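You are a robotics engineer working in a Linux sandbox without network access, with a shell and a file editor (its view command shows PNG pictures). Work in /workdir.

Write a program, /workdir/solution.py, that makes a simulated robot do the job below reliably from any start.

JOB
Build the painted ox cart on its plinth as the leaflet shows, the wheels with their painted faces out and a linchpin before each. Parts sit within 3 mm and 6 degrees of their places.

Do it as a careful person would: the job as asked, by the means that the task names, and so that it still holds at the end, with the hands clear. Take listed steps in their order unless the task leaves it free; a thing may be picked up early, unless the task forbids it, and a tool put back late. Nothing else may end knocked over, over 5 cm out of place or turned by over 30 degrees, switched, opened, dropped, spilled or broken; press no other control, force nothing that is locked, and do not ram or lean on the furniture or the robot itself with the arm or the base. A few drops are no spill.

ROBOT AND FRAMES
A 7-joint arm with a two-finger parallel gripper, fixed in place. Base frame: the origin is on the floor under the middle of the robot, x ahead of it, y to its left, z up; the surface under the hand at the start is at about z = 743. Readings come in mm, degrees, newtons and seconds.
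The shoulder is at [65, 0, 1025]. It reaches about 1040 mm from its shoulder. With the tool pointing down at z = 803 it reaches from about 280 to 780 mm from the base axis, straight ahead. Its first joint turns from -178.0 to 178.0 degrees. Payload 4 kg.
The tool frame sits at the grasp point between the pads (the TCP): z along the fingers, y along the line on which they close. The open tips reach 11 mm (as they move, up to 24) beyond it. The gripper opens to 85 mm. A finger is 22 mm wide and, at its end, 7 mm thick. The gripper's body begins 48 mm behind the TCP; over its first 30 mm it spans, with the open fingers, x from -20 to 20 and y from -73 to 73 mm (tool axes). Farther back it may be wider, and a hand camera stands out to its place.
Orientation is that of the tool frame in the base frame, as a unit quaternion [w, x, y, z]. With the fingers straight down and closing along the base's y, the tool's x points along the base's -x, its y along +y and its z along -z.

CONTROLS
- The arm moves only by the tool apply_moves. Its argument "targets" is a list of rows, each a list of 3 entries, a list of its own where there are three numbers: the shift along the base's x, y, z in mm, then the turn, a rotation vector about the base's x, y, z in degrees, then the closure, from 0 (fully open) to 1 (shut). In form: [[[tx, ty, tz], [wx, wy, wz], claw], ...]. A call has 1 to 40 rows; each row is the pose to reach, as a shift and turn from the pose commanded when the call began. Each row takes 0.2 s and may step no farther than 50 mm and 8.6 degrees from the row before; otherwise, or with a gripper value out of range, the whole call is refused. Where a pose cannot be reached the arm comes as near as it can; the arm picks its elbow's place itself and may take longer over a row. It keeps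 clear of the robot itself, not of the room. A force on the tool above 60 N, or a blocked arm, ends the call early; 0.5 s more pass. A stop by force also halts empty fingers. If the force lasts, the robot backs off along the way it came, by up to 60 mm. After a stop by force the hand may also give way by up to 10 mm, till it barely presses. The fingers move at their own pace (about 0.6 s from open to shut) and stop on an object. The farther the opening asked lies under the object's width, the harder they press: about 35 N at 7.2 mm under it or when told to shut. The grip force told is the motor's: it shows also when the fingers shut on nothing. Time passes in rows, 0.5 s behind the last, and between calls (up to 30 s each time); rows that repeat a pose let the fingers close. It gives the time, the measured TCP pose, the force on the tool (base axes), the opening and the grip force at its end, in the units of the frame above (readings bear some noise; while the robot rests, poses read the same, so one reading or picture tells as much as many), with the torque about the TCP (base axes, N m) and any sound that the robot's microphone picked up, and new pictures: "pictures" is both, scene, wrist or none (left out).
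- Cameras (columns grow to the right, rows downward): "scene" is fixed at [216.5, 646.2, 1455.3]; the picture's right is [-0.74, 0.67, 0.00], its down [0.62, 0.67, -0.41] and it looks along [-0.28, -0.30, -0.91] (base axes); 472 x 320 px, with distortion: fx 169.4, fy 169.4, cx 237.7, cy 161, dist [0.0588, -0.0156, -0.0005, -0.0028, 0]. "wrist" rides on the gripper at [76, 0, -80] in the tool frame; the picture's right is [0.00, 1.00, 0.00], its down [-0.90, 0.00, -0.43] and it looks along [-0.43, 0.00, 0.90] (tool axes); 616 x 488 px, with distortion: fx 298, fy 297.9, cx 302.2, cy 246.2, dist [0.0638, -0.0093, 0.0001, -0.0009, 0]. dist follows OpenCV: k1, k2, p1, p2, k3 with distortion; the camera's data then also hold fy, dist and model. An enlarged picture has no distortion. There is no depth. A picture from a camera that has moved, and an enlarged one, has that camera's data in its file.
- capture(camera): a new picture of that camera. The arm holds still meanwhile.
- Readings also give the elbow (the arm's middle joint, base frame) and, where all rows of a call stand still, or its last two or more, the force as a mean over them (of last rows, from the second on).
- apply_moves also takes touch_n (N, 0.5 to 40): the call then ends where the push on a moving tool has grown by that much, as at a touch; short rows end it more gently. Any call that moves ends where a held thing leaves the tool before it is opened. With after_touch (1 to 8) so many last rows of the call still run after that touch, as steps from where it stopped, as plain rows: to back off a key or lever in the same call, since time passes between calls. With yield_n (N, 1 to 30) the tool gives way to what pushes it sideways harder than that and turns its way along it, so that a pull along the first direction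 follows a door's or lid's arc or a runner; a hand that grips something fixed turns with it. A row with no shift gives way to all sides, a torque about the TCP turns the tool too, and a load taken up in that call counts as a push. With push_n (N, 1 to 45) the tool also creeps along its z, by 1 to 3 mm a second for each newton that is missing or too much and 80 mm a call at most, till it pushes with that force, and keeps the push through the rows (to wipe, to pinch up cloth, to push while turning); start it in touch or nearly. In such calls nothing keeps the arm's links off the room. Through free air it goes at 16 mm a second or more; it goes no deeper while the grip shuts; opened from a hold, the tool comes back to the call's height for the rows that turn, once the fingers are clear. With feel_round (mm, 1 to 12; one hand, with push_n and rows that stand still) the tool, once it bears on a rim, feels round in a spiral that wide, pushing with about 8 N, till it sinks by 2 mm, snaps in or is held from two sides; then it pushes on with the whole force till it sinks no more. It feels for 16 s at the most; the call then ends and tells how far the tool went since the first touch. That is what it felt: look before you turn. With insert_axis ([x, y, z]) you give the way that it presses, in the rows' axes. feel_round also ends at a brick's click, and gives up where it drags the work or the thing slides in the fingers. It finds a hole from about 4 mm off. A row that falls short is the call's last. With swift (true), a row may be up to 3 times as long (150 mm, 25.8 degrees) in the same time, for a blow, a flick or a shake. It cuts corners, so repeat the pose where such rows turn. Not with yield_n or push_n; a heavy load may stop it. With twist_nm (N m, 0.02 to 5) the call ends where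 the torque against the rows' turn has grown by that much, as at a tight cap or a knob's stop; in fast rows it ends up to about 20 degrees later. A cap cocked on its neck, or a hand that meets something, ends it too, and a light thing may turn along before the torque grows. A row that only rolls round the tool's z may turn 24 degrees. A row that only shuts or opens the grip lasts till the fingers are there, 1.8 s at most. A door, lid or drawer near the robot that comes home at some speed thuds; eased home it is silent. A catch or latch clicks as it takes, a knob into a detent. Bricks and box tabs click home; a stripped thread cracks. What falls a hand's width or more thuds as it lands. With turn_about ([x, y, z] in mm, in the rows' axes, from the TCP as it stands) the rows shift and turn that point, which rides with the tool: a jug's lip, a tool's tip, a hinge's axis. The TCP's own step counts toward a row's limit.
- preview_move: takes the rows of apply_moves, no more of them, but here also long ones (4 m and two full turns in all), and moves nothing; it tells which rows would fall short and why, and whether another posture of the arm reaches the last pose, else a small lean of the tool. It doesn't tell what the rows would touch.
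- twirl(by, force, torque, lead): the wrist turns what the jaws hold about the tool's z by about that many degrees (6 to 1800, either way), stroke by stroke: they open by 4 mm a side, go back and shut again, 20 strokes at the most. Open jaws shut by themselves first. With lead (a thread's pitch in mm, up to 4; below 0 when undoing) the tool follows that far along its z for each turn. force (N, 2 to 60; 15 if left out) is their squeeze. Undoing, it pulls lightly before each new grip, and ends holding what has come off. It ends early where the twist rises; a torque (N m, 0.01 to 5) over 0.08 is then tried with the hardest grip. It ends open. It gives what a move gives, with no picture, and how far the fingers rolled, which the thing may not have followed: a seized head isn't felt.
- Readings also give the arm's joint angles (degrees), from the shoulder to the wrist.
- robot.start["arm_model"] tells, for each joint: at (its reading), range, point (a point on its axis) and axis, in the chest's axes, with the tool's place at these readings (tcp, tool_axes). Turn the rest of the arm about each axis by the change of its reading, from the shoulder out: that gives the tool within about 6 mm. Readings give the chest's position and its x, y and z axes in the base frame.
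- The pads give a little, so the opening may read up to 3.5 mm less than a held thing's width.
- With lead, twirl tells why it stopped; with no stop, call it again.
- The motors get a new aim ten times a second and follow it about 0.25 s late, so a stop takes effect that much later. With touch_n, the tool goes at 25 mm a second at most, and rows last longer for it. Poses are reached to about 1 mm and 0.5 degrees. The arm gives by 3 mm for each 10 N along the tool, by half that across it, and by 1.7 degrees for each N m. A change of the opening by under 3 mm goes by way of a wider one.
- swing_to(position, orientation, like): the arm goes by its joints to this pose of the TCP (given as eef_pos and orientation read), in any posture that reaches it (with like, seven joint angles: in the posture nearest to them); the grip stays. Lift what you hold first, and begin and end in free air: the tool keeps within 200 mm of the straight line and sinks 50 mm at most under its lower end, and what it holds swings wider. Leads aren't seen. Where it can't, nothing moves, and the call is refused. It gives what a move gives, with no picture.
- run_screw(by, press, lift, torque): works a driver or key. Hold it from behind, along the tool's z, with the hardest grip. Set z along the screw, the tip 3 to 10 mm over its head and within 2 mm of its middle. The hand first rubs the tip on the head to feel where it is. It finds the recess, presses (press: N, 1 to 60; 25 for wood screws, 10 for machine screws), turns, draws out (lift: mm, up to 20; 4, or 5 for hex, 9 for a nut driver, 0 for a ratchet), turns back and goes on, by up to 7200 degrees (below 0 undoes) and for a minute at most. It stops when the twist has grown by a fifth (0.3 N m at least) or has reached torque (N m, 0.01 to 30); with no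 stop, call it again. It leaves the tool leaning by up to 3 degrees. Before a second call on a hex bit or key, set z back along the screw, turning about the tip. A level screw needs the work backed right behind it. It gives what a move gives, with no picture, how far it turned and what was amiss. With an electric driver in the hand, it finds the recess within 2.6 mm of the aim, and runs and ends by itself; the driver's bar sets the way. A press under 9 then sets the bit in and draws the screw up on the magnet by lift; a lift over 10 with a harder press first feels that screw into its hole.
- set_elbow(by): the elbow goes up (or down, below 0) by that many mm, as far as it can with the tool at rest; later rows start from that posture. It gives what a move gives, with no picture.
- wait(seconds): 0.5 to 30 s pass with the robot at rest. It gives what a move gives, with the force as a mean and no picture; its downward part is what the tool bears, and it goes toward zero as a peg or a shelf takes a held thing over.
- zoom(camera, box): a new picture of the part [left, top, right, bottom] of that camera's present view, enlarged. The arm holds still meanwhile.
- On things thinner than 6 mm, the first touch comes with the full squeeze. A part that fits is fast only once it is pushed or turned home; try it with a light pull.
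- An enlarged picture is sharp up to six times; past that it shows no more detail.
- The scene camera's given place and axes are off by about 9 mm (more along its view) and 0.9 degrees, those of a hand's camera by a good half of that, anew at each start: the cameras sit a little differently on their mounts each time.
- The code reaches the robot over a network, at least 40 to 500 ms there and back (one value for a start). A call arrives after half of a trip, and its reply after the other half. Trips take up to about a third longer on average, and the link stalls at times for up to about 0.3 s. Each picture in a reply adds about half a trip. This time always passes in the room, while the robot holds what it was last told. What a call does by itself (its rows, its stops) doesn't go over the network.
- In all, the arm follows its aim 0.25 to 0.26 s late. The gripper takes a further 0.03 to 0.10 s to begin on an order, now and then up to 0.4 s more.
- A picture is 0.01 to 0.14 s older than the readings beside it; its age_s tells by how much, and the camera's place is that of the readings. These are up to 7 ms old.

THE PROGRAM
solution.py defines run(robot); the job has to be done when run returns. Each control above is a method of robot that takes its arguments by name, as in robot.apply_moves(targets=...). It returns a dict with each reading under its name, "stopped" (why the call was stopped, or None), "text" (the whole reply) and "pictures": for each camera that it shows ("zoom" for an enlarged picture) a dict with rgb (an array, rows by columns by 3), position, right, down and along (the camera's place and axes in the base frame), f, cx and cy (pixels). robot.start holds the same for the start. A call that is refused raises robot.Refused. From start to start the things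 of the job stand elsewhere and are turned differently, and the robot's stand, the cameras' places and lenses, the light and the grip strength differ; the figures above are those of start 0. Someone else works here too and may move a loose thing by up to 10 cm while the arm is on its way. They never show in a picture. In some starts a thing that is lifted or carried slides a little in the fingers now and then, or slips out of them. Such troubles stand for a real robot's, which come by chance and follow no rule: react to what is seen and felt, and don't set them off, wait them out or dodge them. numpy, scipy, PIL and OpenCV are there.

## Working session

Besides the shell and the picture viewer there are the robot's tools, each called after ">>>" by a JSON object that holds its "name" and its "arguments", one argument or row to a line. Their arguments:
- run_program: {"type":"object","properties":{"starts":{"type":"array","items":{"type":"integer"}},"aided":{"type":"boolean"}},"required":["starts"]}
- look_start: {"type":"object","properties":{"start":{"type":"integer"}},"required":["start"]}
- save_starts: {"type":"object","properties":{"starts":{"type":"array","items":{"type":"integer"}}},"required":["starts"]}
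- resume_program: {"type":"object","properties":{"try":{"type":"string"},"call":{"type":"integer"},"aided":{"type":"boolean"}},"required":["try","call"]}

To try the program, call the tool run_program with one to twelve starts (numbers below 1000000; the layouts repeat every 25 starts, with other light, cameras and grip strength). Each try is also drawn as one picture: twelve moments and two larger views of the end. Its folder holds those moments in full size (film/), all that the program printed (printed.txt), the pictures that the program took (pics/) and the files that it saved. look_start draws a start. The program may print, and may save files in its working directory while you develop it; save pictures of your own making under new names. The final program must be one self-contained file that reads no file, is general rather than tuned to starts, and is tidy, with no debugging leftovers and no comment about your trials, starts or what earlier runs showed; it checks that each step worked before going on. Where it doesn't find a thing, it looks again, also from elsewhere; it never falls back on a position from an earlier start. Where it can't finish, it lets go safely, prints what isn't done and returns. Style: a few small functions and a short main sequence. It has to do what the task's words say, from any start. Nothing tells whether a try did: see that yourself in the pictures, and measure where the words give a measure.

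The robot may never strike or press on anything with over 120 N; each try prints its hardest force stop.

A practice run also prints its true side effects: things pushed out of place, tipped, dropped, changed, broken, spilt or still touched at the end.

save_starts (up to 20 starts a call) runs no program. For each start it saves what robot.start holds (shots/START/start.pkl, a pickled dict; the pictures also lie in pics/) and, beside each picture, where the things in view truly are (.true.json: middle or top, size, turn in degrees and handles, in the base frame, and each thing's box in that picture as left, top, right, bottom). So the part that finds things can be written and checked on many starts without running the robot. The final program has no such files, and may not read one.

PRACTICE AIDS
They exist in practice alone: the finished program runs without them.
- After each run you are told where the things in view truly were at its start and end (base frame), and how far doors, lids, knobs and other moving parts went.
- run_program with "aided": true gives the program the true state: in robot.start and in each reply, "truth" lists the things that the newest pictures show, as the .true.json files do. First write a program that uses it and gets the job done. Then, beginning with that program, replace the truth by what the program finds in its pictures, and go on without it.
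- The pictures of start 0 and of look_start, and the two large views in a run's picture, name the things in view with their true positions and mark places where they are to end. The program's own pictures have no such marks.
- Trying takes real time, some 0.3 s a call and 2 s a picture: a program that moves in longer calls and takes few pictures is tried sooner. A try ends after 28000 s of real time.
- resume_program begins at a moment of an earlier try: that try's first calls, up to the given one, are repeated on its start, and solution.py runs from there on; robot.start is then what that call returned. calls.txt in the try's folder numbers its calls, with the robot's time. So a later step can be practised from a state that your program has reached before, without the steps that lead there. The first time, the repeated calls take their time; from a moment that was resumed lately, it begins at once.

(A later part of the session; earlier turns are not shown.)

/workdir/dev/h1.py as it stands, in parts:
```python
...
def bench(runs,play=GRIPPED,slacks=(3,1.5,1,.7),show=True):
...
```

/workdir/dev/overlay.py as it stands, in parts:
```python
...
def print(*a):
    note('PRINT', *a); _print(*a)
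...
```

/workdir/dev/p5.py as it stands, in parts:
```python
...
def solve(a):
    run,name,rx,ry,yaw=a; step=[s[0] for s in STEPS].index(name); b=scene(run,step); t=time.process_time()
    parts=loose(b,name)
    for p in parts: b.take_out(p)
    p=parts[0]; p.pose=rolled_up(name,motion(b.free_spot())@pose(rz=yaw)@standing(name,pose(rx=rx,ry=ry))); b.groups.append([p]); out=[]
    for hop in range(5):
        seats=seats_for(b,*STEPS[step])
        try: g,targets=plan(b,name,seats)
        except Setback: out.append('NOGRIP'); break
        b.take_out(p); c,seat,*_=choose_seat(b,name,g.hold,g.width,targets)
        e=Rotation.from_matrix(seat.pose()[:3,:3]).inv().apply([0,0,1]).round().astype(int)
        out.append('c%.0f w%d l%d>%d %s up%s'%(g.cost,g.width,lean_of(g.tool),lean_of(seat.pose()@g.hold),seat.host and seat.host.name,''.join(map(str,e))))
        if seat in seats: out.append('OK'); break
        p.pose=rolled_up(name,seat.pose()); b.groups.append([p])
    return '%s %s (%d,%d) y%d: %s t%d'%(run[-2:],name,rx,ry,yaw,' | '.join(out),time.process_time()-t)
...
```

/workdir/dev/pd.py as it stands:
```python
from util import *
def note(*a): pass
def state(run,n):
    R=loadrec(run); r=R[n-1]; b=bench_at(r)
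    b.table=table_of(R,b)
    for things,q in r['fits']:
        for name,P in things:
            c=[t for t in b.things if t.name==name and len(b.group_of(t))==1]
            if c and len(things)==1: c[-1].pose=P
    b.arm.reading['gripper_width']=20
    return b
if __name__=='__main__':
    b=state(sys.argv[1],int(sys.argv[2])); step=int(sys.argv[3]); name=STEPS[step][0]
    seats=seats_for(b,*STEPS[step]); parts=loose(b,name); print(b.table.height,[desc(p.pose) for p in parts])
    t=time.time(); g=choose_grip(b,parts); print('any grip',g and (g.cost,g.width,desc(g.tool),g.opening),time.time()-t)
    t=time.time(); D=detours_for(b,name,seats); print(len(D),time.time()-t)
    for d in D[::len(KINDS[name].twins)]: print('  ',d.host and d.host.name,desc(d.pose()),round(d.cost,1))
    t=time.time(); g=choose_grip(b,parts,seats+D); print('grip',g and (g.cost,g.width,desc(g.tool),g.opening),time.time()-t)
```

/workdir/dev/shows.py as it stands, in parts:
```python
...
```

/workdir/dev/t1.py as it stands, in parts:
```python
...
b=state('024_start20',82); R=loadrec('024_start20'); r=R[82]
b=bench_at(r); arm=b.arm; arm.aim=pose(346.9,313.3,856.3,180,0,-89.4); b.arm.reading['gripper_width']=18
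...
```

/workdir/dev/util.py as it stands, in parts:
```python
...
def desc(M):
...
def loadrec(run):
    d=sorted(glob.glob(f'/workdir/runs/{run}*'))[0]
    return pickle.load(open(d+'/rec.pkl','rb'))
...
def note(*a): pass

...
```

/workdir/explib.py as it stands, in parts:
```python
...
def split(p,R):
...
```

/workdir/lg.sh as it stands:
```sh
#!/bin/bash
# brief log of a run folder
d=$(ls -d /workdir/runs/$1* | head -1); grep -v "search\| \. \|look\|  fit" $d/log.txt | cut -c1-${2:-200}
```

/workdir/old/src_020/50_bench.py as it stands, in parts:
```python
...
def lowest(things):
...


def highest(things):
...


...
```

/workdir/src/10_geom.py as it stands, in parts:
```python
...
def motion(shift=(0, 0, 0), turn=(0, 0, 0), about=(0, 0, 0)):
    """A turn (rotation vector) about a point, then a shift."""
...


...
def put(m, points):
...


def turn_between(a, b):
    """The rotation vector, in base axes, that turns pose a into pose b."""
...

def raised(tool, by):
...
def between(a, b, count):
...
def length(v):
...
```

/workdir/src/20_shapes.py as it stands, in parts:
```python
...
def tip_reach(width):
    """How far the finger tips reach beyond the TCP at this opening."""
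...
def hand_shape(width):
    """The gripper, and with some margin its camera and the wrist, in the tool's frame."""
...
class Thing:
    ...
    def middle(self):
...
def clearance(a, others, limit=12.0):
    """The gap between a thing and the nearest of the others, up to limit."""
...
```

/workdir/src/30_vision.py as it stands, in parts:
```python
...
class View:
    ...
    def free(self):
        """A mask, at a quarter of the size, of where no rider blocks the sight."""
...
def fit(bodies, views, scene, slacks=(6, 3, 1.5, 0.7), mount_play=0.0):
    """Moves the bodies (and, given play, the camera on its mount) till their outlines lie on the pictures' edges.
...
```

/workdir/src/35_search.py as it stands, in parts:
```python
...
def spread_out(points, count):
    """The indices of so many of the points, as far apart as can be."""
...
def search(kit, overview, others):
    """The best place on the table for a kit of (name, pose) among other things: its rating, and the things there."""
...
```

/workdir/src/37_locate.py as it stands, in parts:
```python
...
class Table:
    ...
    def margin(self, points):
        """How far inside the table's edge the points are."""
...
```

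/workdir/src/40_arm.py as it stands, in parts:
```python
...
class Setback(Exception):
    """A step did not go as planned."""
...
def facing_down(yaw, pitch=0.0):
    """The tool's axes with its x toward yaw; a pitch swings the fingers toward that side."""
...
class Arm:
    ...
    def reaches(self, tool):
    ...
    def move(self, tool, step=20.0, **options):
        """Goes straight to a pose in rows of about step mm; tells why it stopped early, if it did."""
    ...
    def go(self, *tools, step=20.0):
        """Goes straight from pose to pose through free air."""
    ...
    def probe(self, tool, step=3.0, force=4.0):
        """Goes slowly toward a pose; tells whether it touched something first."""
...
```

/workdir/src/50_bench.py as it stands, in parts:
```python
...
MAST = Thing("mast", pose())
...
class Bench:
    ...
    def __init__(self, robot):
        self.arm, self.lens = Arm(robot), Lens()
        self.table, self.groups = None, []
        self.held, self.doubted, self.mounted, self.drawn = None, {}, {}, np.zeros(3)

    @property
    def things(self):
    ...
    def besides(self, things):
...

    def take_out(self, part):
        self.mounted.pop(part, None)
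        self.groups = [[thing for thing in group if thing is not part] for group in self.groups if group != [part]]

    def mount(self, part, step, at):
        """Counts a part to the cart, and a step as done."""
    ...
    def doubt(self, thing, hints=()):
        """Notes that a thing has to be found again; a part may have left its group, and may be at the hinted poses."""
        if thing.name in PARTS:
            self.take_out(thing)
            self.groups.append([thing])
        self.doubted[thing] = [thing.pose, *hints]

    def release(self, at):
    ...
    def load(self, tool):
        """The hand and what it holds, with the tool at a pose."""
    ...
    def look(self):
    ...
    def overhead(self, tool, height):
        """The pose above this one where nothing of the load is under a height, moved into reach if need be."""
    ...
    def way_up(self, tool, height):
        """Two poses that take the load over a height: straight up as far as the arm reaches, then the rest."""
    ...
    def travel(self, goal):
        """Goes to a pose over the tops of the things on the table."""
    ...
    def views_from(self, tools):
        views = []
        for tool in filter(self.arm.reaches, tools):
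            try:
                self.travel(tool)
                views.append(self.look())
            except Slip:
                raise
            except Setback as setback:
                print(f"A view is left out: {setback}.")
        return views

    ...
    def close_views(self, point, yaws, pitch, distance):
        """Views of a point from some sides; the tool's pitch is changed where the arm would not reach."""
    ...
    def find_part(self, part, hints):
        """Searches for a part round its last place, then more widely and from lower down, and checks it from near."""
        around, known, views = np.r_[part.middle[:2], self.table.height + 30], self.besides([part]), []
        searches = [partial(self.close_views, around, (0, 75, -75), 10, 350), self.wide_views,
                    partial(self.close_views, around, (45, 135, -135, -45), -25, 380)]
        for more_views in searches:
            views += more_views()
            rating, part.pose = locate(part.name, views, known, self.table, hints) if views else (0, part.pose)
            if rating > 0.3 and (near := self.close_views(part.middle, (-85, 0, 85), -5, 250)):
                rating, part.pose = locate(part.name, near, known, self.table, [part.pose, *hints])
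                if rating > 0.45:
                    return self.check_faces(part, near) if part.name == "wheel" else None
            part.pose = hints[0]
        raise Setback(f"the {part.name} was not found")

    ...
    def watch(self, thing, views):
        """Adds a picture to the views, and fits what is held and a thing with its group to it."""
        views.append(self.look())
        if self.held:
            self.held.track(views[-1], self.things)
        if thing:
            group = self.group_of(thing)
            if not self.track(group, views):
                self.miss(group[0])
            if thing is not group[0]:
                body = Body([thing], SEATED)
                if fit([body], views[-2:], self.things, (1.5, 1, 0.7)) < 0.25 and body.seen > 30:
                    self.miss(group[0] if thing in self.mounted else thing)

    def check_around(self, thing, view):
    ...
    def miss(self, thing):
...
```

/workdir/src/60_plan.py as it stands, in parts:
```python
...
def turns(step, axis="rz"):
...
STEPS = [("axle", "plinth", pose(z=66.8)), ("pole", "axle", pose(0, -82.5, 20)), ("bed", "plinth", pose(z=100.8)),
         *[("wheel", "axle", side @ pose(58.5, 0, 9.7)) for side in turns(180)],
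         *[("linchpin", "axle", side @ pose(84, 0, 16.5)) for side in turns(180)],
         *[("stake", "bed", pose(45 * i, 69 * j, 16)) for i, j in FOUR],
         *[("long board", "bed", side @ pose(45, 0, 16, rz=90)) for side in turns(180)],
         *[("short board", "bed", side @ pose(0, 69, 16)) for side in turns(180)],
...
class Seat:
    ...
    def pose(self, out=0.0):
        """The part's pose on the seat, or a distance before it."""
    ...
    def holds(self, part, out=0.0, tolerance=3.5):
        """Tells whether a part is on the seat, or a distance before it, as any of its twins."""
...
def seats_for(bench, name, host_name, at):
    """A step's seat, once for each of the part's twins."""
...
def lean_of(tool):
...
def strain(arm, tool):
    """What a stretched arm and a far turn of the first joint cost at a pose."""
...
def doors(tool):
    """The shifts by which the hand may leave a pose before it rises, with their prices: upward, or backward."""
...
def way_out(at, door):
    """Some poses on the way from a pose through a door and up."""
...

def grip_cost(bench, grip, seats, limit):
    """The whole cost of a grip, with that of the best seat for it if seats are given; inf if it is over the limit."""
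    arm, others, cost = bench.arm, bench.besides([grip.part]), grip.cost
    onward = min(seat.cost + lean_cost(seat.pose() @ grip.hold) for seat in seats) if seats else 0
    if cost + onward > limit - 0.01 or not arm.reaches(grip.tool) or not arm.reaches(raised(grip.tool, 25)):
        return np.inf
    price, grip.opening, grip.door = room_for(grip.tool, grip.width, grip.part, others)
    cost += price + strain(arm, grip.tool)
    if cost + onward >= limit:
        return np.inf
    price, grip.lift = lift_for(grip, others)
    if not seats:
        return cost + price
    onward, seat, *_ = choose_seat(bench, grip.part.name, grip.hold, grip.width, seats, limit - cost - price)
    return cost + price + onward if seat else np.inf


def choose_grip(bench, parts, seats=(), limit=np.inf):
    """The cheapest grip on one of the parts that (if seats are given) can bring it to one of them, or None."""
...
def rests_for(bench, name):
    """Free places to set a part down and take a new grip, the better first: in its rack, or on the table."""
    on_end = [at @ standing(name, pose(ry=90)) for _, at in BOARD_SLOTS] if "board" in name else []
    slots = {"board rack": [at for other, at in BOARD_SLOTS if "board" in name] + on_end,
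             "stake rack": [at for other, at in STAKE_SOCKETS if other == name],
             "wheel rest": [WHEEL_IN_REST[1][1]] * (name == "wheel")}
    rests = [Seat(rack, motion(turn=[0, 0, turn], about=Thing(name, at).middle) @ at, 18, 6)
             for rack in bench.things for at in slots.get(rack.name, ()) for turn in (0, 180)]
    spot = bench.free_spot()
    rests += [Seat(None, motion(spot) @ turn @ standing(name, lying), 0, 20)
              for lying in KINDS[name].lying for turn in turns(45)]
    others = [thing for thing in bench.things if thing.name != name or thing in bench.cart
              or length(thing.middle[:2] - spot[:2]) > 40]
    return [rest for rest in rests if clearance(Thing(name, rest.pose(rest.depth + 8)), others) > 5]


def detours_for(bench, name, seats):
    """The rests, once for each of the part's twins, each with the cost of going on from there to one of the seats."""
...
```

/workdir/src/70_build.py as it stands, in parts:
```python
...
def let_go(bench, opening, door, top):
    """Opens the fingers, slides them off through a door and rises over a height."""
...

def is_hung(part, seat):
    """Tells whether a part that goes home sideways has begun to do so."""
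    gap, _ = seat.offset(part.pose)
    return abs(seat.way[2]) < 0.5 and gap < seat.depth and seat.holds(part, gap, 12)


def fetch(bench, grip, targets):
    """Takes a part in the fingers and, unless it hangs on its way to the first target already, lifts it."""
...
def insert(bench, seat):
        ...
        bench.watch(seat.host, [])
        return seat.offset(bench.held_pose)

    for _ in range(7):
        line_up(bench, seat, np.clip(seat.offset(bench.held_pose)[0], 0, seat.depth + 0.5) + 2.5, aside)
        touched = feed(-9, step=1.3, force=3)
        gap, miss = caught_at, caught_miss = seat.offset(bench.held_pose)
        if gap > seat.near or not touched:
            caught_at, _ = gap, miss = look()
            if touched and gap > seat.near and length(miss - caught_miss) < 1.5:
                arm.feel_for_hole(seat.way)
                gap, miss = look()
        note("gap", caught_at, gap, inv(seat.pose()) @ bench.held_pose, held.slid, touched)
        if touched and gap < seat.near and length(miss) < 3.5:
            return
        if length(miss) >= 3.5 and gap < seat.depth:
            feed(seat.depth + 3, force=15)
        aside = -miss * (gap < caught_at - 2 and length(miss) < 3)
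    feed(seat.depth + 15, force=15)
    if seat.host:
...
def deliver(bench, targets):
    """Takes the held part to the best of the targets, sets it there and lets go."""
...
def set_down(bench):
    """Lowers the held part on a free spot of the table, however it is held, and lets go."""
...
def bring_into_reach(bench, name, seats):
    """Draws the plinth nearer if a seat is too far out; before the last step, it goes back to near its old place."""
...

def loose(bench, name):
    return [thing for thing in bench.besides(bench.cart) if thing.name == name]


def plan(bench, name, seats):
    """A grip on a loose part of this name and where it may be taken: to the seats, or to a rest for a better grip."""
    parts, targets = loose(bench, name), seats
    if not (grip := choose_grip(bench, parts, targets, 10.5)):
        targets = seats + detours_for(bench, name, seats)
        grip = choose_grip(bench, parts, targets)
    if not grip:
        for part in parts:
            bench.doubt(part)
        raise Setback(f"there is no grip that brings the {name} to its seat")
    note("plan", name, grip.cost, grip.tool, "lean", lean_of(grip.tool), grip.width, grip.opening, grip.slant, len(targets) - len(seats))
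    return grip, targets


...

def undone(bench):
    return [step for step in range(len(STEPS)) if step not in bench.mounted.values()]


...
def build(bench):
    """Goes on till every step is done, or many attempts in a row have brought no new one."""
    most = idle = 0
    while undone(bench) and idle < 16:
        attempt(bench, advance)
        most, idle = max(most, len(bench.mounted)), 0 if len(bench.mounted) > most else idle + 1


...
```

```bash
cd /workdir && grep -n -m1 -B9 "bed is not where" runs/024_start22/log.txt | cut -c1-170;  grep -n -m1 -B9 "plinth is not where" runs/024_start22/log.txt | cut -c1-170; grep -n -m1 -B7 "plinth is not where" runs/024_start21/log.txt | cut -c1-170; grep -n -m1 -B7 "wheel is not where" runs/024_start21/log.txt | cut -c1-170;  grep -n -m1 -B7 "stake rack is not where" runs/024_start9/log.txt | cut -c1-170
```

```text
193- 276.2 c104    . apply (2, [0.0, 0.0, 0.0], 0.34)  [469.9 -14.3 962.8 | -179.7 -0.0 -49.5] e [ 0.2 -0.1  0. ] w55.7 F [-0.7, -0.5, 0.3] 
194- 279.4 c105    . swing   [585.5 -347.2 906.0 | 179.7 0.2 -98.6] e [-0.4 -0.3 -0.2] w55.7 F [0.4, -1.0, -0.4] 
195- 279.4 c106   look 33 
196- 279.4 c106      fit [33] bed 1 q 0.97 n 355 [-0.16  0.73  0.    0.    0.   -0.03]
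197- 279.4 c106      fit [33] wheel rest 2 q 0.97 n 137 [0.14 0.16 0.   0.   0.   0.08]
198- 281.8 c107    . apply (5, [-0.2, 0.7, -85.0], 0.34)  [585.0 -345.6 821.6 | 179.9 -0.2 -98.6] e [-0.7  0.6  0.4] w55.7 F [-0.8, 0.5, 0.5] 
199- 281.8 c108   look 34 
200- 281.8 c108      fit [34] bed 1 q 0.02 n 443 [-0.25 -1.88  0.    0.    0.   -0.54]
201- 281.8 c108      fit [34] bed 1 q 0.03 n 437 [ 13.47 -11.92   0.     0.     0.     6.53]
202: 281.8 c108 PRINT Setback: the bed is not where it was.
311- 473.2 c179      fit [53, 54, 55] plinth 4 q 0.82 n 1362 [0.02 0.18 0.   0.   0.   0.18]
312- 473.2 c179      fit [54, 55] axle 1 q 0.72 n 156 [ 0.05  0.06  0.    0.    0.   -0.01]
313- 475.7 c180    . apply (1, [0.1, -1.5, -0.1], 1.0) {'touch_n': 5} [367.6 103.6 886.3 | 180.0 -1.0 3.4] e [ 0.3  0.3 -0.4] w11.9 F [-0.3, -0.5, -1.3] 
314- 480.0 c181    . apply (39, [2.8, -50.4, 0.0], 1.0) {'touch_n': 3} [368.6 83.9 886.3 | 180.0 -1.0 3.4] e [-1.5 31.  -0.4] w11.9 F [1.1, 1.2, 0.8] stopped in row 17: t
315- 480.0 c182   look 56 
316- 480.0 c182   held 56 wheel [-0.2 -0.3 -0.1  0.2 -2.  -0.2] Terr [-1.8  0.2  0.4] tilt 89
317- 480.0 c182      fit [56] plinth 4 q 0.69 n 463 [-0.26  0.23  0.    0.    0.    0.06]
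318- 480.0 c182      fit [56] plinth 4 q 0.69 n 463 [-0.26  0.23  0.    0.    0.    0.06]
319- 480.0 c182      fit [56] axle 1 q 0.23 n 43 [-0.04 -0.02  0.    0.    0.    0.1 ]
320: 480.0 c182 PRINT Setback: the plinth is not where it was.
385- 455.3 c212    . apply (1, [-1.5, 1.2, 0.3], 1.0) {'touch_n': 5} [555.1 345.5 889.2 | -179.9 -0.0 49.7] e [-0.1 -0.1  0.1] w11.9 F [0.3, -0.1, -1.0] 
386- 459.7 c213    . apply (39, [-37.9, 32.5, 0.0], 1.0) {'touch_n': 3} [539.9 358.4 888.7 | 179.9 0.0 49.6] e [ 22.6 -19.7  -0.4] w11.9 F [1.7, -0.5, -0.6] stopped in ro
387- 459.7 c214   look 67 
388- 459.7 c214   held 67 wheel [ 0.   0.7 -0.3 -0.   0.6  0.7] Terr [1.  0.2 1. ] tilt 90
389- 459.7 c214      fit [67] plinth 4 q 0.65 n 386 [ 0.41 -0.1   0.    0.    0.    0.65]
390- 459.7 c214      fit [67] plinth 4 q 0.64 n 386 [ 0.42 -0.11  0.    0.    0.    0.66]
391- 459.7 c214      fit [67] axle 1 q 0.24 n 40 [-0.15 -0.08  0.    0.    0.   -0.28]
392: 459.7 c214 PRINT Setback: the plinth is not where it was.
485- 539.0 c257 plan wheel 0.66 [283.6 440.3 872.4 | 180.0 0.0 56.8] lean 0.00 12 28 [-0.0 0.0 0.0 | 0.0 0.0 -0.0] 0
486- 541.4 c258    . apply (2, [0.0, 0.0, 0.0], 0.67)  [544.3 370.8 946.2 | -179.9 0.0 -10.9] e [-0.1  0.1  0.1] w28.2 F [0.1, -0.7, -0.1] 
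487- 544.2 c259    . swing   [283.2 439.9 939.0 | 180.0 0.0 56.9] e [-0.4 -0.4  0.4] w28.2 F [-0.6, -0.1, 0.8] 
488- 544.2 c260   look 82 
489- 544.2 c260      fit [82] wheel rest 2 q 0.45 n 188 [-0.65  0.3   0.    0.    0.    0.62]
490- 544.2 c260      fit [82] wheel rest 2 q 0.26 n 169 [-5.56  2.6   0.    0.    0.    2.5 ]
491- 544.2 c260      fit [82] wheel 1 q 0.12 n 93 [-0.   -0.    0.    0.    0.    0.01]
492: 544.2 c260 PRINT Setback: the wheel is not where it was.
973-1511.1 c523      fit [147] stake rack 1 q 0.95 n 214 [-0.14  0.01  0.    0.    0.    0.06]
974-1513.8 c524    . apply (4, [42.2, 56.1, -5.8], 1.0)  [172.3 408.2 863.0 | 179.5 -4.4 -37.0] e [-2.   0.6  1.6] w17.8 F [0.1, 0.4, 1.1] 
975-1515.1 c525    . apply (2, [0.3, 0.4, -4.1], 1.0) {'touch_n': 5} [173.4 409.0 858.0 | 179.7 -4.3 -36.9] e [-1.2  1.   0.7] w17.8 F [-1.1, -1.7, 1.5] 
976-1515.1 c526   look 148 
977-1515.1 c526   held 148 stake [-0.7  0.2 -0.5 -0.1 -4.   0.1] Terr [-1.8  0.7 -0.3] tilt 1
978-1515.1 c526      fit [148] stake rack 1 q 0.08 n 207 [ 1.32 -0.98  0.    0.    0.    0.36]
979-1515.1 c526      fit [148] stake rack 1 q 0.18 n 198 [6.95 5.13 0.   0.   0.   0.48]
980:1515.1 c526 PRINT Setback: the stake rack is not where it was.
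```

```bash
cd /workdir/dev && python shows.py 024 22/33 22/34 21/82 9/147 9/148 22/56; cat >> t1.py <<'E'
print([ (x.name,t.name,round(clearance(x,[t],15))) for x in b.load(goal) for t in [MAST,*b.things] if clearance(x,[t],15)<15])
print([desc(t.pose) for t in b.things if t.name=='leaflet'])
E
python t1.py | tail -2; cd ..; ./lg.sh 024_start9 150 | grep -v "held" | sed -n '/plan bed/,$p' | head -60
```

```text
[('stake', 'stake', -4)]
['  768.4  -243.3  743.7 |    0.0    0.0   -6.3']
 258.5 c92  plan bed 0.00 [689.5 -35.2 787.1 | 180.0 0.0 36.7] lean 0.00 40 56 [-0.0 0.0 0.0 | 0.0 0.0 0.0] 0
 297.7 c111 INJECT bed apply_moves
 300.9 c112 PRINT Setback: forced.
 300.9 c112 DROPPED bed [551.6 339.3 846.9 | 0.1 0.3 -46.1]
 300.9 c112 PRINT Looking for the bed.
 319.9 c119 locate bed [37, 38, 39] 0.93 [551.5 338.9 844.1 | 0.0 -0.0 -46.1] Terr [-1.5 -0.1  0.1] tilt 0 t5
 339.5 c125 locate bed [40, 41, 42] 0.95 [551.7 338.9 844.4 | -0.0 0.0 -46.1] Terr [-1.3 -0.1  0.4] tilt 0 t6
 339.5 c125 plan wheel 0.66 [555.0 -2.5 872.0 | -180.0 0.0 -135.5] lean 0.00 12 28 [0.0 0.0 0.0 | 0.0 0.0 0.0] 0
 403.6 c145 gap -0.57 -0.57 [-0.6 -0.6 0.5 | 0.0 -0.3 -0.2] [-0.01  0.48  0.16  0.31 -0.15  0.2 ] True
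 435.6 c158 confirm 0.79 [-0.4 0.0 0.3 | 0.0 0.3 -0.7] wheel
 435.6 c158 plan wheel 0.66 [286.7 310.9 872.0 | 180.0 0.0 32.7] lean 0.00 12 28 [0.0 0.0 0.0 | 0.0 0.0 0.0] 0
 483.9 c176 gap -0.93 -0.93 [-0.9 -0.4 0.3 | -0.7 -0.4 -0.0] [ 0.06 -0.49 -0.18  0.    0.86 -0.3 ] True
 506.2 c188 confirm 0.90 [-0.4 -0.2 0.3 | -0.1 0.3 -0.5] wheel
 506.2 c188 plan linchpin 7.15 [238.2 219.4 770.9 | -180.0 40.0 90.9] lean 40.00 12 28 [0.0 0.0 0.0 | 0.0 0.0 -0.0] 0
 562.3 c211 gap -0.28 -0.28 [-0.6 -0.7 -0.3 | -0.1 0.0 0.4] [ 1.08 -0.37 -0.43 -0.18 -1.05 -0.17] True
 586.2 c223 confirm 0.98 [-0.5 -0.5 -0.1 | 0.1 -0.2 0.1] linchpin
 586.2 c223 plan linchpin 7.80 [212.8 463.9 771.9 | 180.0 30.0 122.4] lean 30.00 12 28 [-0.0 0.0 0.0 | 0.0 0.0 0.0] 0
 643.2 c245 gap 0.12 0.12 [0.1 0.2 0.1 | 0.3 -0.3 0.2] [-0.51  0.09  0.29  0.03  0.65  0.02] True
 673.5 c258 confirm 0.96 [-0.1 -0.6 -0.4 | 0.1 -0.3 0.0] linchpin
 673.5 c258 plan stake 0.00 [174.8 408.1 827.9 | 180.0 0.0 -37.3] lean 0.00 18 34 [0.0 0.0 0.0 | 0.0 0.0 0.0] 0
 721.8 c277 INJECT stake apply_moves
 724.9 c278 PRINT Setback: forced.
 724.9 c278 DROPPED stake [631.7 355.5 877.2 | 0.0 -0.0 134.6]
 724.9 c278 PRINT Looking for the stake.
 751.1 c286 locate stake [80, 81, 82] 0.87 [631.1 356.2 870.2 | -9.4 0.2 44.3] Terr [-0.9  0.4  0.3] tilt 9 t4
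 769.3 c293 locate stake [83, 84, 85] 0.90 [631.2 356.2 870.8 | -9.4 0.2 44.9] Terr [-0.9  0.4  0.9] tilt 9 t5
 769.3 c293 plan stake 0.01 [145.8 370.2 827.9 | 180.0 0.0 -37.4] lean 0.00 18 34 [-0.0 0.0 0.0 | 0.0 0.0 0.0] 0
 799.1 c303 INJECT stake apply_moves
 801.3 c304 PRINT Setback: forced.
 801.3 c304 DROPPED stake [144.7 370.5 786.0 | -0.1 -0.1 -37.1]
 801.3 c304 PRINT Looking for the stake.
 833.2 c316 locate stake [88, 89, 90] 0.83 [145.1 368.4 772.0 | 0.0 -0.0 143.1] Terr [-0.9  0.4  3.5] tilt 0 t4
 862.3 c328 locate stake [91, 92, 93] 0.94 [145.3 368.7 771.1 | 0.0 0.0 142.5] Terr [-0.7  0.7  2.6] tilt 0 t4
 862.3 c328 plan stake 0.01 [136.2 437.6 827.9 | 180.0 0.0 -37.3] lean 0.00 18 34 [0.0 -0.0 0.0 | 0.0 0.0 -0.0] 0
 912.4 c343 INJECT stake swing_to
 914.4 c344      TEXT time: 914.4 / eef_pos: [623.0, 353.0, 1030.9] / orientation: [-0.001, 0.388, 0.922, 0.001] / ft_force: [-0.2, -1.2, 0.0] / ft_to
 914.4 c344 PRINT Setback: forced.
 914.4 c344 DROPPED stake [623.2 352.9 972.1 | -0.1 -0.2 134.4]
 914.4 c344 PRINT Looking for the stake.
 943.9 c356 locate stake [96, 97, 98] 0.88 [625.8 329.8 866.5 | -1.6 43.7 136.4] Terr [-1.4  0.3  0.4] tilt 43 t4
 970.1 c368 locate stake [99, 100, 101] 0.84 [625.8 329.6 866.6 | -0.9 -43.6 -40.7] Terr [-1.3  0.3  0.5] tilt 43 t4
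 970.1 c368 plan stake 1.01 [107.1 398.5 827.9 | 180.0 0.0 -37.2] lean 0.00 18 34 [-0.0 0.0 0.0 | 0.0 0.0 0.0] 0
1058.8 c398      TEXT time: 1058.8 / eef_pos: [625.9, 360.3, 967.4] / orientation: [0.002, 0.927, 0.375, -0.005] / ft_force: [0.1, -0.3, 1.0] / mean f
1058.8 c399 gap 52.91 47.90 [-1.7 12.0 47.9 | 0.4 1.0 1.5] [-0.25 -0.69 -0.27  0.35 -0.36 -0.27] True
1081.4 c404      TEXT time: 1081.4 / eef_pos: [624.7, 361.0, 960.4] / orientation: [-0.001, 0.931, 0.364, 0.001] / ft_force: [-0.3, 1.1, 0.5] / mean f
1081.4 c405 gap 47.91 41.37 [-2.1 14.2 41.4 | 0.5 2.2 0.8] [ 0.04 -0.61 -0.69  0.41 -2.39 -0.22] True
1096.4 c410      TEXT time: 1096.4 / eef_pos: [622.9, 361.3, 948.4] / orientation: [-0.002, 0.931, 0.364, 0.003] / ft_force: [0.2, -0.1, 1.3] / mean f
1096.4 c411 gap 39.39 29.04 [-2.9 16.0 29.0 | 0.6 1.8 0.9] [-0.16 -0.55 -0.38  0.55 -2.25 -0.23] True
1121.2 c416      TEXT time: 1121.2 / eef_pos: [619.2, 363.8, 941.9] / orientation: [-0.001, 0.932, 0.362, 0.02] / ft_force: [-0.3, 0.2, 1.0] / mean fo
1121.2 c417 gap 29.01 23.04 [-3.5 19.3 23.0 | -0.6 2.5 0.4] [ 0.31 -0.81 -0.85  0.14 -4.63 -0.11] True
1147.2 c422      TEXT time: 1147.2 / eef_pos: [619.3, 364.5, 939.4] / orientation: [-0.006, 0.931, 0.363, 0.028] / ft_force: [-0.8, 0.4, 3.0] / mean f
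1147.2 c423 gap 22.29 19.91 [-2.2 20.1 19.9 | -0.1 1.1 0.4] [-0.06 -0.53 -0.26  0.46 -4.31 -0.14] True
1173.5 c428      TEXT time: 1173.5 / eef_pos: [617.5, 365.2, 939.2] / orientation: [-0.006, 0.928, 0.371, 0.037] / ft_force: [0.1, -0.3, 3.3] / mean f
1173.5 c429 gap 20.87 19.80 [-2.2 21.1 19.8 | -0.4 0.2 1.3] [-0.18 -0.61 -0.35  0.54 -4.38 -0.16] True
1199.5 c434      TEXT time: 1199.5 / eef_pos: [618.1, 365.5, 939.1] / orientation: [-0.015, 0.929, 0.367, 0.047] / ft_force: [-1.4, 0.0, 2.2] / mean f
1199.5 c435 gap 21.36 19.78 [-0.0 21.6 19.8 | 0.2 -1.3 0.9] [-0.31 -0.49 -0.39  0.54 -4.35 -0.18] True
1203.0 c436 PRINT Setback: the stake does not go home.
1203.0 c436 PRINT Looking for the plinth.
1269.5 c460      TEXT time: 1269.5 / eef_pos: [631.6, 351.8, 988.8] / orientation: [-0.007, 0.928, 0.371, 0.038] / ft_force: [-0.2, -0.4, 3.2] / mean 
1269.5 c461 gap 70.10 69.32 [-1.7 1.9 69.3 | -0.4 -0.1 1.0] [-0.25 -1.05 -0.29  0.5  -4.2  -0.3 ] True
```

View /workdir/tmp/a.png

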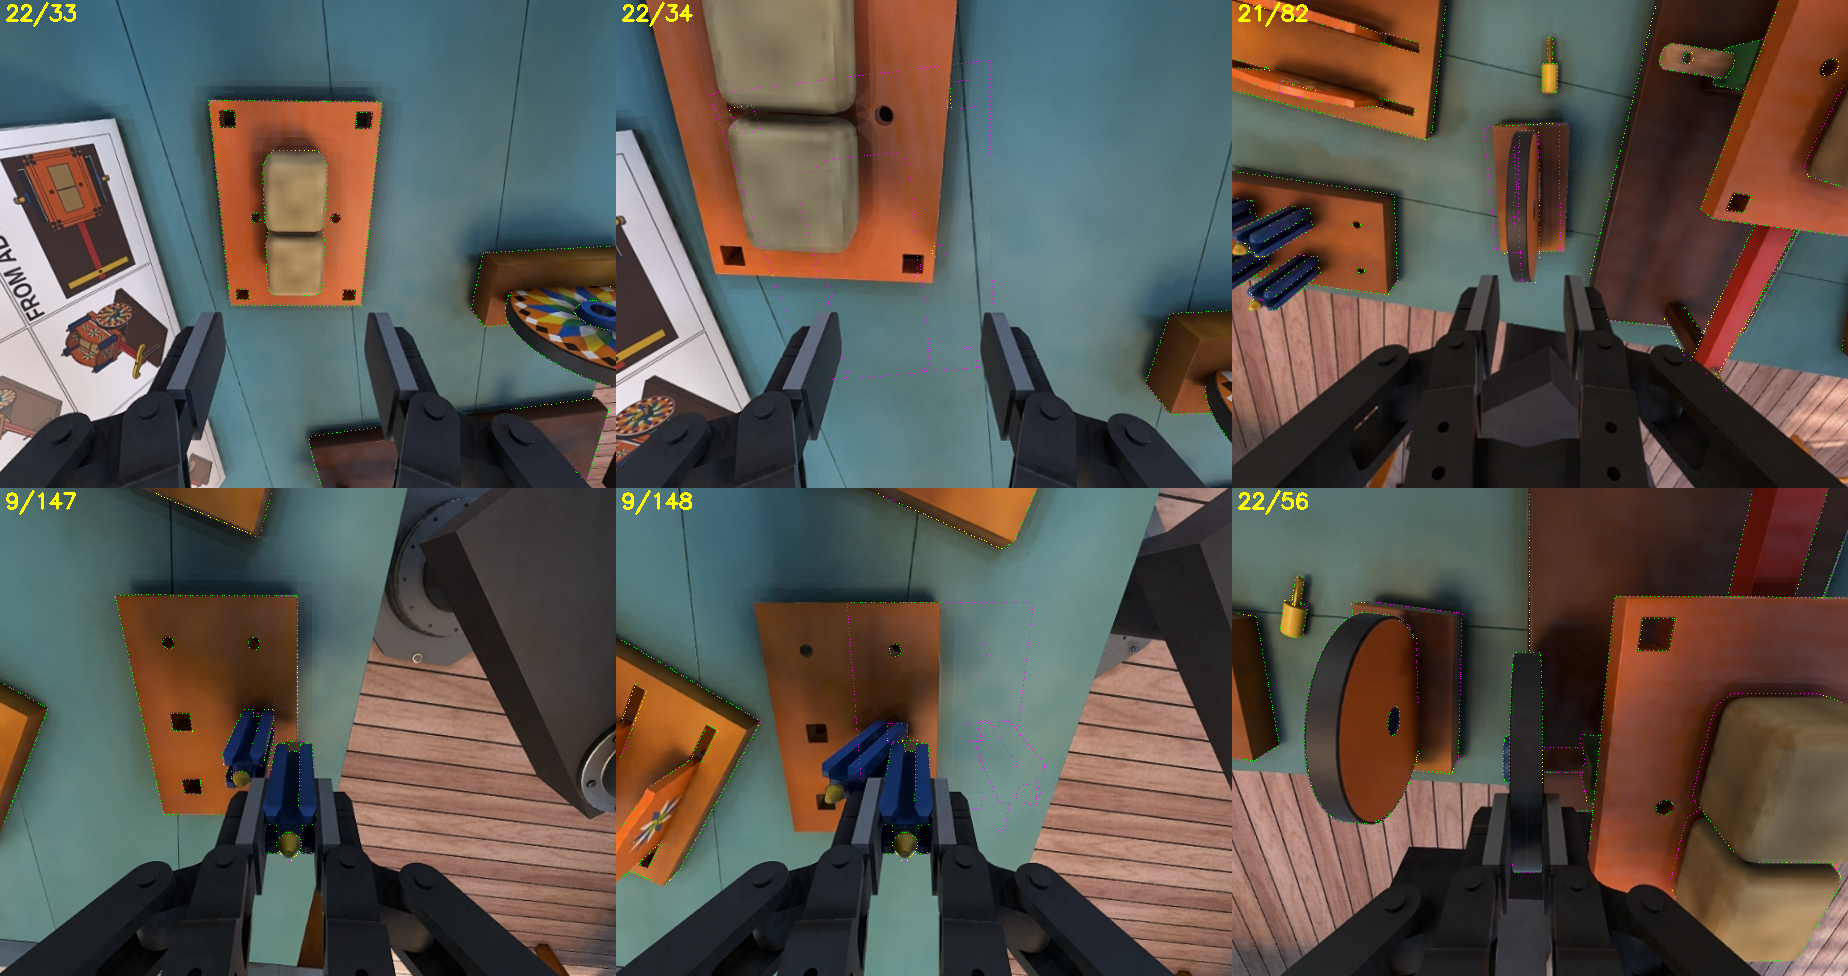

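```bash
cd /workdir && grep -h " cpu " runs/023*/log.txt runs/024*/log.txt | awk '{printf "%s/%s/%s ", $1,$2,$4}'; echo; ls -l --time-style=full-iso runs/023_start0 | head -20; head -c 600 runs/023_start0/calls.txt; nproc
```

```text
986.1/c471/152.26 980.3/c454/149.17 878.4/c434/145.26 1003.8/c527/136.81 1882.5/c831/304.69 1137.3/c478/147.63 1225.2/c520/148.73 943.1/c453/142.49 1123.2/c519/157.47 1053.0/c500/162.89 1228.8/c496/139.47 1114.1/c506/155.09 2686.5/c1298/488.21 2497.7/c1024/560.78 2143.8/c829/351.40 2183.9/c1024/464.79 2552.9/c1017/484.21 2506.2/c1133/414.56 1636.2/c692/362.72 3069.0/c1173/501.46 2320.1/c862/518.08 2463.4/c900/785.95 2272.3/c972/298.44 2431.5/c851/303.98 
total 15860
-rw-r--r-- 1 agent agent    10502 1970-01-01 00:00:00.000000000 +0000 calls.txt
drwxr-xr-x 2 agent agent     4096 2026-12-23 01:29:49.507892107 +0000 film
-rw-r--r-- 1 agent agent  1609118 1970-01-01 00:00:00.000000000 +0000 film.png
-rw-r--r-- 1 agent agent    90747 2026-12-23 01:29:11.779893801 +0000 log.txt
drwxr-xr-x 2 agent agent    12288 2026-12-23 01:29:11.405580394 +0000 pics
-rw-r--r-- 1 agent agent        0 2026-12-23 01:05:24.688584096 +0000 printed.txt
-rw-r--r-- 1 agent agent 14409453 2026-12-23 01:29:11.815893800 +0000 rec.pkl
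-rw-r--r-- 1 agent agent    91104 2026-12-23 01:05:24.361062469 +0000 solution.py
1 5.2 s swing_to
2 5.4 s capture
3 7.7 s swing_to
4 7.8 s capture
5 10.1 s swing_to
6 10.2 s capture
7 12.4 s swing_to
8 12.6 s capture
9 14.8 s swing_to
10 15.0 s capture
11 41.5 s swing_to
12 44.4 s swing_to
13 44.6 s capture
14 49.8 s swing_to
15 50.0 s capture
16 55.2 s swing_to
17 55.4 s capture
18 58.9 s swing_to
19 59.1 s capture
20 90.7 s apply_moves
21 91.8 s apply_moves
22 96.4 s swing_to
23 101.0 s swing_to
24 102.4 s apply_moves
25 102.6 s capture
26 104.7 s apply_moves
27 104.9 s capture
28 106.0 s apply_moves
29 107.2 s apply_moves
30 109.7 s apply_moves
31 111.0 s apply_moves
322
```

```bash
cd /workdir && cp -r src old/src_025pre && python - <<'E'
p='src/50_bench.py'; s=open(p).read()
s=s.replace('''        self.held, self.doubted, self.mounted, self.drawn = None, {}, {}, np.zeros(3)
''','''        self.held, self.doubted, self.mounted, self.drawn = None, {}, {}, np.zeros(3)
        self.strays, self.fumbles = set(), []  # Parts that have left their places; the latest grips that failed.
''')
s=s.replace('''            self.groups.append([thing])
        self.doubted''','''            self.groups.append([thing])
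            self.strays.add(thing)
        self.doubted''')
s=s.replace('''        views = []
        for tool in filter(self.arm.reaches, tools):
''','''        views = []
        if not self.held and self.arm.closure:
            self.arm.go(*self.way_up(self.arm.aim, self.ceiling))
            self.arm.grip(85)
        for tool in filter(self.arm.reaches, tools):
''')
s=s.replace('''(0, 75, -75), 10, 350), self.wide_views,''','''(100, 35, -35, -100), -5, 330), self.wide_views,''')
s=s.replace('''self.close_views(part.middle, (-85, 0, 85), -5, 250)''','''self.close_views(part.middle, (-120, -50, 20, 90), -10, 240)''')
s=s.replace('''                if fit([body], views[-2:], self.things, (1.5, 1, 0.7)) < 0.25 and body.seen > 30:
                    self.miss(group[0] if thing in self.mounted else thing)
''','''                quality = fit([body], views[-2:], self.things, (1.5, 1, 0.7))
                if quality < 0.25 and body.seen > 30 and thing not in self.mounted:
                    self.miss(thing)
''')
open(p,'w').write(s)

p='src/60_plan.py'; s=open(p).read()
s=s.replace('''    cost += price + strain(arm, grip.tool)
''','''    cost += price + strain(arm, grip.tool) + 6 * sum(is_like(grip.tool, failed) for failed in bench.fumbles)
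''')
s=s.replace('''def grip_cost(bench''','''def is_like(a, b):
    return length((a - b)[:3, 3]) < 10 and length(turn_between(a, b)) < 25


def grip_cost(bench''')
s+='''

def shifts_for(bench, part):
    """Shifts that a part is free to make, first those that give it the most room. High up, they are short."""
    others, own = [MAST, *bench.besides([part])], put(part.pose, part.shape.sparse)
    high_up = lowest([part]) > bench.table.height + 30
    walls = np.vstack([put(thing.pose, thing.shape.sparse) for thing in others])
    walls = cKDTree(walls[walls[:, 2] > (lowest([part]) + 4) * high_up, :2])
    least, found = np.clip(clearance(part, others), -3, 1) - 1.5, []
    for turn in turns(15):
        for size in range(8, 14 if high_up else 120, 5):
            shift = size * turn[:3, 0]
            if clearance(Thing(part.name, motion(shift) @ part.pose), others, 1) < least:
                break
            room = min(walls.query((own + shift)[:, :2])[0].min(), bench.table.margin(own + shift).min() / 2, 45)
            found.append((room - size / 20, shift))
    return [shift for _, shift in sorted(found, key=lambda entry: -entry[0])]


def presses_on(part):
    """Poses of the shut fingers with their tips on a part's top, first the upright ones near its middle."""
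    points, normals, _ = part.shape.skin
    top = put(part.pose, points[normals @ part.pose[2, :3] > 0.6] + part.shape.middle)
    spots = top[[length((top - part.middle)[:, :2]).argmin(), *spread_out(top, 14)]] if len(top) else []
    tips = [(0, 0, 0), (0, 8, 0), (0, 0, 5), (0, 0, -5), (30, -11, 0), (-30, 11, 0), (55, -11, 0), (-55, 11, 0)]
    presses = [(length((spot - part.middle)[:2]) / 4 + abs(pitch) / 8 + abs(x + y),
                motion(spot) @ facing_down(yaw, pitch) @ pose(x, y, -tip_reach(0)))
               for spot in spots for yaw in range(0, 360, 20) for pitch, x, y in tips]
    return [press for _, press in sorted(presses, key=lambda entry: entry[0])]


def choose_drag(bench, part):
    """A press on a part, the door to it and a shift by which the shut fingers can drag the part; or None."""
    others = [MAST, *bench.besides([part])]

    def has_room(tools):
        return all(bench.arm.reaches(tool) and clearance(Thing("hand", tool, hand_shape(0)), others, 2) > 1.5
                   for tool in tools)

    ways_in = ((press, door) for press in presses_on(part) if has_room([press])
               for _, door in doors(press)[:2] if has_room(way_out(press, door)[:3]))
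    ways_in = list(itertools.islice(ways_in, 150))
    return next(((press, door, shift) for shift in shifts_for(bench, part)[:60] for press, door in ways_in
                 if has_room(between(motion(shift) @ press, press, 6) + [motion(shift + door) @ press])), None)
'''
open(p,'w').write(s)

p='src/70_build.py'; s=open(p).read()
s=s.replace('''def is_hung(part, seat):''','''def drag(bench, part, press, door, shift):
    """Sets the shut fingers on a part and draws it along."""
    arm, before = bench.arm, motion(door) @ press
    note("drag", part.name, press, door, shift)
    arm.grip(0)
    bench.travel(bench.overhead(before, bench.ceiling))
    arm.go(bench.way_up(before, bench.ceiling)[0], raised(before, max(highest([part]) - lowest(bench.load(before)), 0)))
    if arm.probe(before, force=2) or arm.probe(raised(press, 3), force=2) or arm.probe(raised(press, -6), 1, 2):
        arm.move(motion(shift) @ arm.aim, step=3, push_n=3, insert_axis=[0, 0, -1])
        part.pose = motion((arm.pose - press)[:3, 3] * [1, 1, 0]) @ part.pose
    bench.doubt(part)
    arm.move(raised(arm.pose, 3))
    let_go(bench, 0, door, highest([part]))


def is_hung(part, seat):''')
s=s.replace('''            caught_at, _ = gap, miss = look()
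''','''            caught_at, _ = gap, miss = look()
            if touched and gap > seat.depth + 10:
                break
''')
a=s.index("def plan(bench"); b=s.index("def undone(bench)")
s=s[:a]+'''def plan(bench, parts, seats):
    """A grip on one of the parts (or None), and where that may be taken: to the seats, or to a rest for a new grip."""
    if grip := choose_grip(bench, parts, seats, 10.5):
        return grip, seats
    targets = seats + detours_for(bench, parts[0].name, seats)
    return choose_grip(bench, parts, targets), targets


def take_up(bench, name, seats):
    """Fetches a loose part, one that has strayed first. If no grip is found or grips fail, it is dragged free."""
    parts = [part for part in loose(bench, name) if part in bench.strays] or loose(bench, name)
    grip, targets = plan(bench, parts, seats)
    if (not grip or len(bench.fumbles) > 1) and (way := choose_drag(bench, parts[0])):
        bench.fumbles.clear()
        drag(bench, parts[0], *way)
    elif grip:
        note("plan", name, grip.cost, grip.tool, "lean", lean_of(grip.tool), grip.width, grip.opening, grip.slant, len(targets) - len(seats))
        bench.fumbles.append(grip.tool)
        fetch(bench, grip, targets)
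        bench.fumbles.clear()
    else:
        bench.doubt(parts[0])
        raise Setback(f"there is no grip on the {name}")


def work_on(bench, step):
    """Takes a step of the leaflet one stage further; the step is done once a part has been seen on its seat."""
    name, host_name, at = STEPS[step]
    seats = seats_for(bench, name, host_name, at)
    if seated := [part for part in loose(bench, name) if seats[0].holds(part)]:
        bench.mount(seated[0], step, seats[0].frame @ at)
    elif not bench.held:
        bring_into_reach(bench, name, seats)
        take_up(bench, name, seats)
    elif bench.held.setbacks < 4:
        deliver(bench, bench.held.targets if bench.held.setbacks < 2 else detours_for(bench, name, seats))
    else:
        set_down(bench)


'''+s[b:]
s=s.replace("idle < 16","idle < 24")
open(p,'w').write(s)
p='dev/p5.py'; s=open(p).read()
s=s.replace('''        try: g,targets=plan(b,name,seats)
        except Setback: out.append('NOGRIP'); break
''','''        g,targets=plan(b,[p],seats)
        if not g: out.append('NOGRIP'); break
''')
open(p,'w').write(s)
E
for s in 6 7 10 14 18 19 20 21 22 23; do echo -n "$s: "; grep " locate" runs/024_start$s/log.txt | tail -1 | cut -c8-150; done
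cat > dev/p6.py <<'E'
from pd import *
import re
from multiprocessing import Pool
def one(a):
    run,s=a.split('/')[:2]; d=f'{run}_start{s}'
    L=[m for l in open(f'/workdir/runs/{d}/log.txt') if (m:=re.search(r' locate (.*?) \[.*?(\d+)\] (\S+)',l))]
    m=max(L[-3:],key=lambda m:float(m[3])) if a.count('/')<2 else next(m for m in L if m[2]==a.split('/')[2])
    name=m[1]; b=state(d+'/',int(m[2])) if 0 else state(d,int(m[2])); part=[g[0] for g in b.groups if len(g)==1 and g[0].name==name][-1]
    step=len(b.cart)-1; seats=seats_for(b,*STEPS[step]); t=time.process_time()
    g,T=plan(b,[part],seats); t1=time.process_time(); w=choose_drag(b,part); t2=time.process_time()
    return '%s %s q%s %s\n    grip %s t%d\n    drag %s t%d'%(a,name,m[3],desc(part.pose),g and ('c%.0f w%d l%d'%(g.cost,g.width,lean_of(g.tool))),t1-t,w and (desc(w[0]),w[1].round(),w[2].round()),t2-t1)
if __name__=='__main__':
    with Pool(2) as p: print('\n'.join(p.map(one,sys.argv[1:],1)))
E
sed -i "s|d=sorted(glob.glob(f'/workdir/runs/{run}\*'))\[0\]|d=sorted(glob.glob(f'/workdir/runs/{run}*'),key=len)[0]|" dev/util.py; cd dev; export OMP_NUM_THREADS=1; time python p6.py 024/6 024/7 024/14 024/18 024/19 024/20 024/21 024/22 024/23
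```

```text
6: c899 locate long board [238, 239] 0.83 [519.8 57.3 747.0 | 65.4 -0.3 -1.3] Terr [-0.9  0.3  2.8] tilt 65 t4
7: c970 locate long board [251, 252, 253] 0.83 [360.2 604.3 764.5 | -90.0 0.0 132.3] Terr [-0.5  0.6  1.5] tilt 90 t4
10: c1265 locate long board [354, 355, 356] 0.88 [557.6 363.7 882.8 | -0.1 1.3 37.5] Terr [-1.9  0.2  1.5] tilt 1 t6
14: c828 locate stake [223, 224] 0.93 [281.8 315.2 752.5 | -137.1 -90.0 0.0] Terr [-1.1  0.9  0.5] tilt 90 t3
18: c1022 locate long board [264, 265, 266] 0.82 [264.0 700.0 767.4 | -114.0 -3.9 -32.0] Terr [-0.4  2.3 -3.1] tilt 115 t4
19: c1015 locate long board [235, 236, 237] 0.92 [342.5 609.5 764.1 | 90.0 0.0 144.4] Terr [-0.6  0.5  1.1] tilt 90 t5
20: c1121 locate long board [293, 294, 295] 0.86 [562.2 -9.1 860.4 | 0.0 -0.0 177.9] Terr [-0.8 -0.1  1.2] tilt 0 t4
21: c690 locate linchpin [193, 194, 195] 1.01 [363.5 619.8 749.9 | 177.7 90.0 0.0] Terr [ 1.3 -0.2  0.9] tilt 90 t3
22: c1156 locate long board [290, 291, 292] 0.54 [677.9 282.8 813.0 | -93.8 -86.5 -12.4] Terr [-0.5  0.3  0.8] tilt 90 t3
23: c861 locate long board [223, 224] 0.87 [524.1 9.2 746.7 | 69.0 -0.1 3.4] Terr [-0.2 -2.4  0.7] tilt 65 t2
024/6 long board q0.92   519.8    57.2  745.7 |   64.0    0.5   -1.3
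    grip None t30
    drag ('  515.9    57.3  772.6 |  180.0    0.0   40.0', array([-0.,  0., 25.]), array([99., 27.,  0.])) t4
024/7 long board q0.84   360.5   604.0  764.4 |   90.0    0.0  -47.7
    grip c51 w61 l9 t2
    drag ('  314.3   577.1  790.9 |  180.0    0.0    0.0', array([ 0.,  0., 25.]), array([114.,  31.,   0.])) t0
024/14 stake q0.96   282.1   315.1  752.5 | -137.0  -90.0    0.0
    grip None t4
    drag None t5
024/18 long board q0.96   266.4   698.8  773.4 | -115.5    0.1  -32.1
    grip None t3
    drag ('  270.9   730.5  767.7 |  180.0  -30.0   40.0', array([-0.,  0., 25.]), array([45., 45.,  0.])) t1
024/19 long board q0.95   342.4   609.8  764.3 |   90.0    0.0  144.3
    grip c28 w61 l29 t4
    drag ('  346.2   608.5  790.8 |  180.0    0.0    0.0', array([ 0.,  0., 25.]), array([66., 18.,  0.])) t3
024/20 long board q0.86   562.5    -9.3  860.5 |    0.0    0.0  177.7
    grip c1 w5 l0 t0
    drag ('  565.3    -8.0  945.9 |  180.0    0.0    0.0', array([ 0.,  0., 25.]), array([-7.,  4.,  0.])) t1
024/21 linchpin q1.02   363.8   619.9  749.9 |  177.7   90.0    0.0
    grip None t6
    drag ('  361.8   620.3  779.8 |  180.0    0.0   40.0', array([-0.,  0., 25.]), array([ 24., -42.,   0.])) t1
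024/22 long board q0.70   678.0   282.8  812.1 |  -91.1  -86.7  -14.7
    grip c42 w5 l16 t12
    drag None t1
024/23 long board q0.94   524.4     8.9  744.5 |   62.0    0.2    3.6
    grip None t15
    drag ('  520.6     8.8  771.3 |  180.0    0.0  140.0', array([-0., -0., 25.]), array([76., 44.,  0.])) t4
multiprocessing/pool.py:48: UserWarning: Gimbal lock detected. Setting third angle to zero since it is not possible to uniquely determine all angles.
  return list(map(*args))

real	0m58.556s
user	1m46.124s
sys	0m0.340s
```

```bash
cd /workdir && python - <<'E'
p='src/50_bench.py'; s=open(p).read()
s=s.replace('''    def take_out(self, part):''','''    def loose(self, name):
        return [thing for thing in self.besides(self.cart) if thing.name == name]

    def strayed(self, name):
        return [part for part in self.loose(name) if part in self.strays]

    def take_out(self, part):''')
open(p,'w').write(s)
p='src/60_plan.py'; s=open(p).read()
s=s.replace('''    others = [thing for thing in bench.things if thing.name != name or thing in bench.cart
              or length(thing.middle[:2] - spot[:2]) > 40]
''','''    others = bench.besides(bench.strayed(name)[:1])
''')
open(p,'w').write(s)
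p='src/70_build.py'; s=open(p).read()
s=s.replace('''def loose(bench, name):
    return [thing for thing in bench.besides(bench.cart) if thing.name == name]


''','')
s=s.replace("[part for part in loose(bench, name) if part in bench.strays] or loose(bench, name)","bench.strayed(name)[:1] or bench.loose(name)").replace("loose(bench, name)","bench.loose(name)")
open(p,'w').write(s)
E
sed -i 's/loose(b,name)/b.loose(name)/' dev/*.py; sed -i 's/    step=len(b.cart)-1;/    b.strays.add(part); step=len(b.cart)-1;/' dev/p6.py; sed -i 's/b.groups.append(\[p\]); out=\[\]/b.groups.append([p]); b.strays.add(p); out=[]/' dev/p5.py; cd dev; python shows.py 024 14/223 14/224 20/293 20/294 22/290 22/291 6/238 18/264 21/193;  python p6.py 024/7 2>/dev/null
```

```text
024/7 long board q0.84   360.5   604.0  764.4 |   90.0    0.0  -47.7
    grip c24 w61 l29 t6
    drag ('  314.3   577.1  790.9 |  180.0    0.0    0.0', array([ 0.,  0., 25.]), array([114.,  31.,   0.])) t0
```

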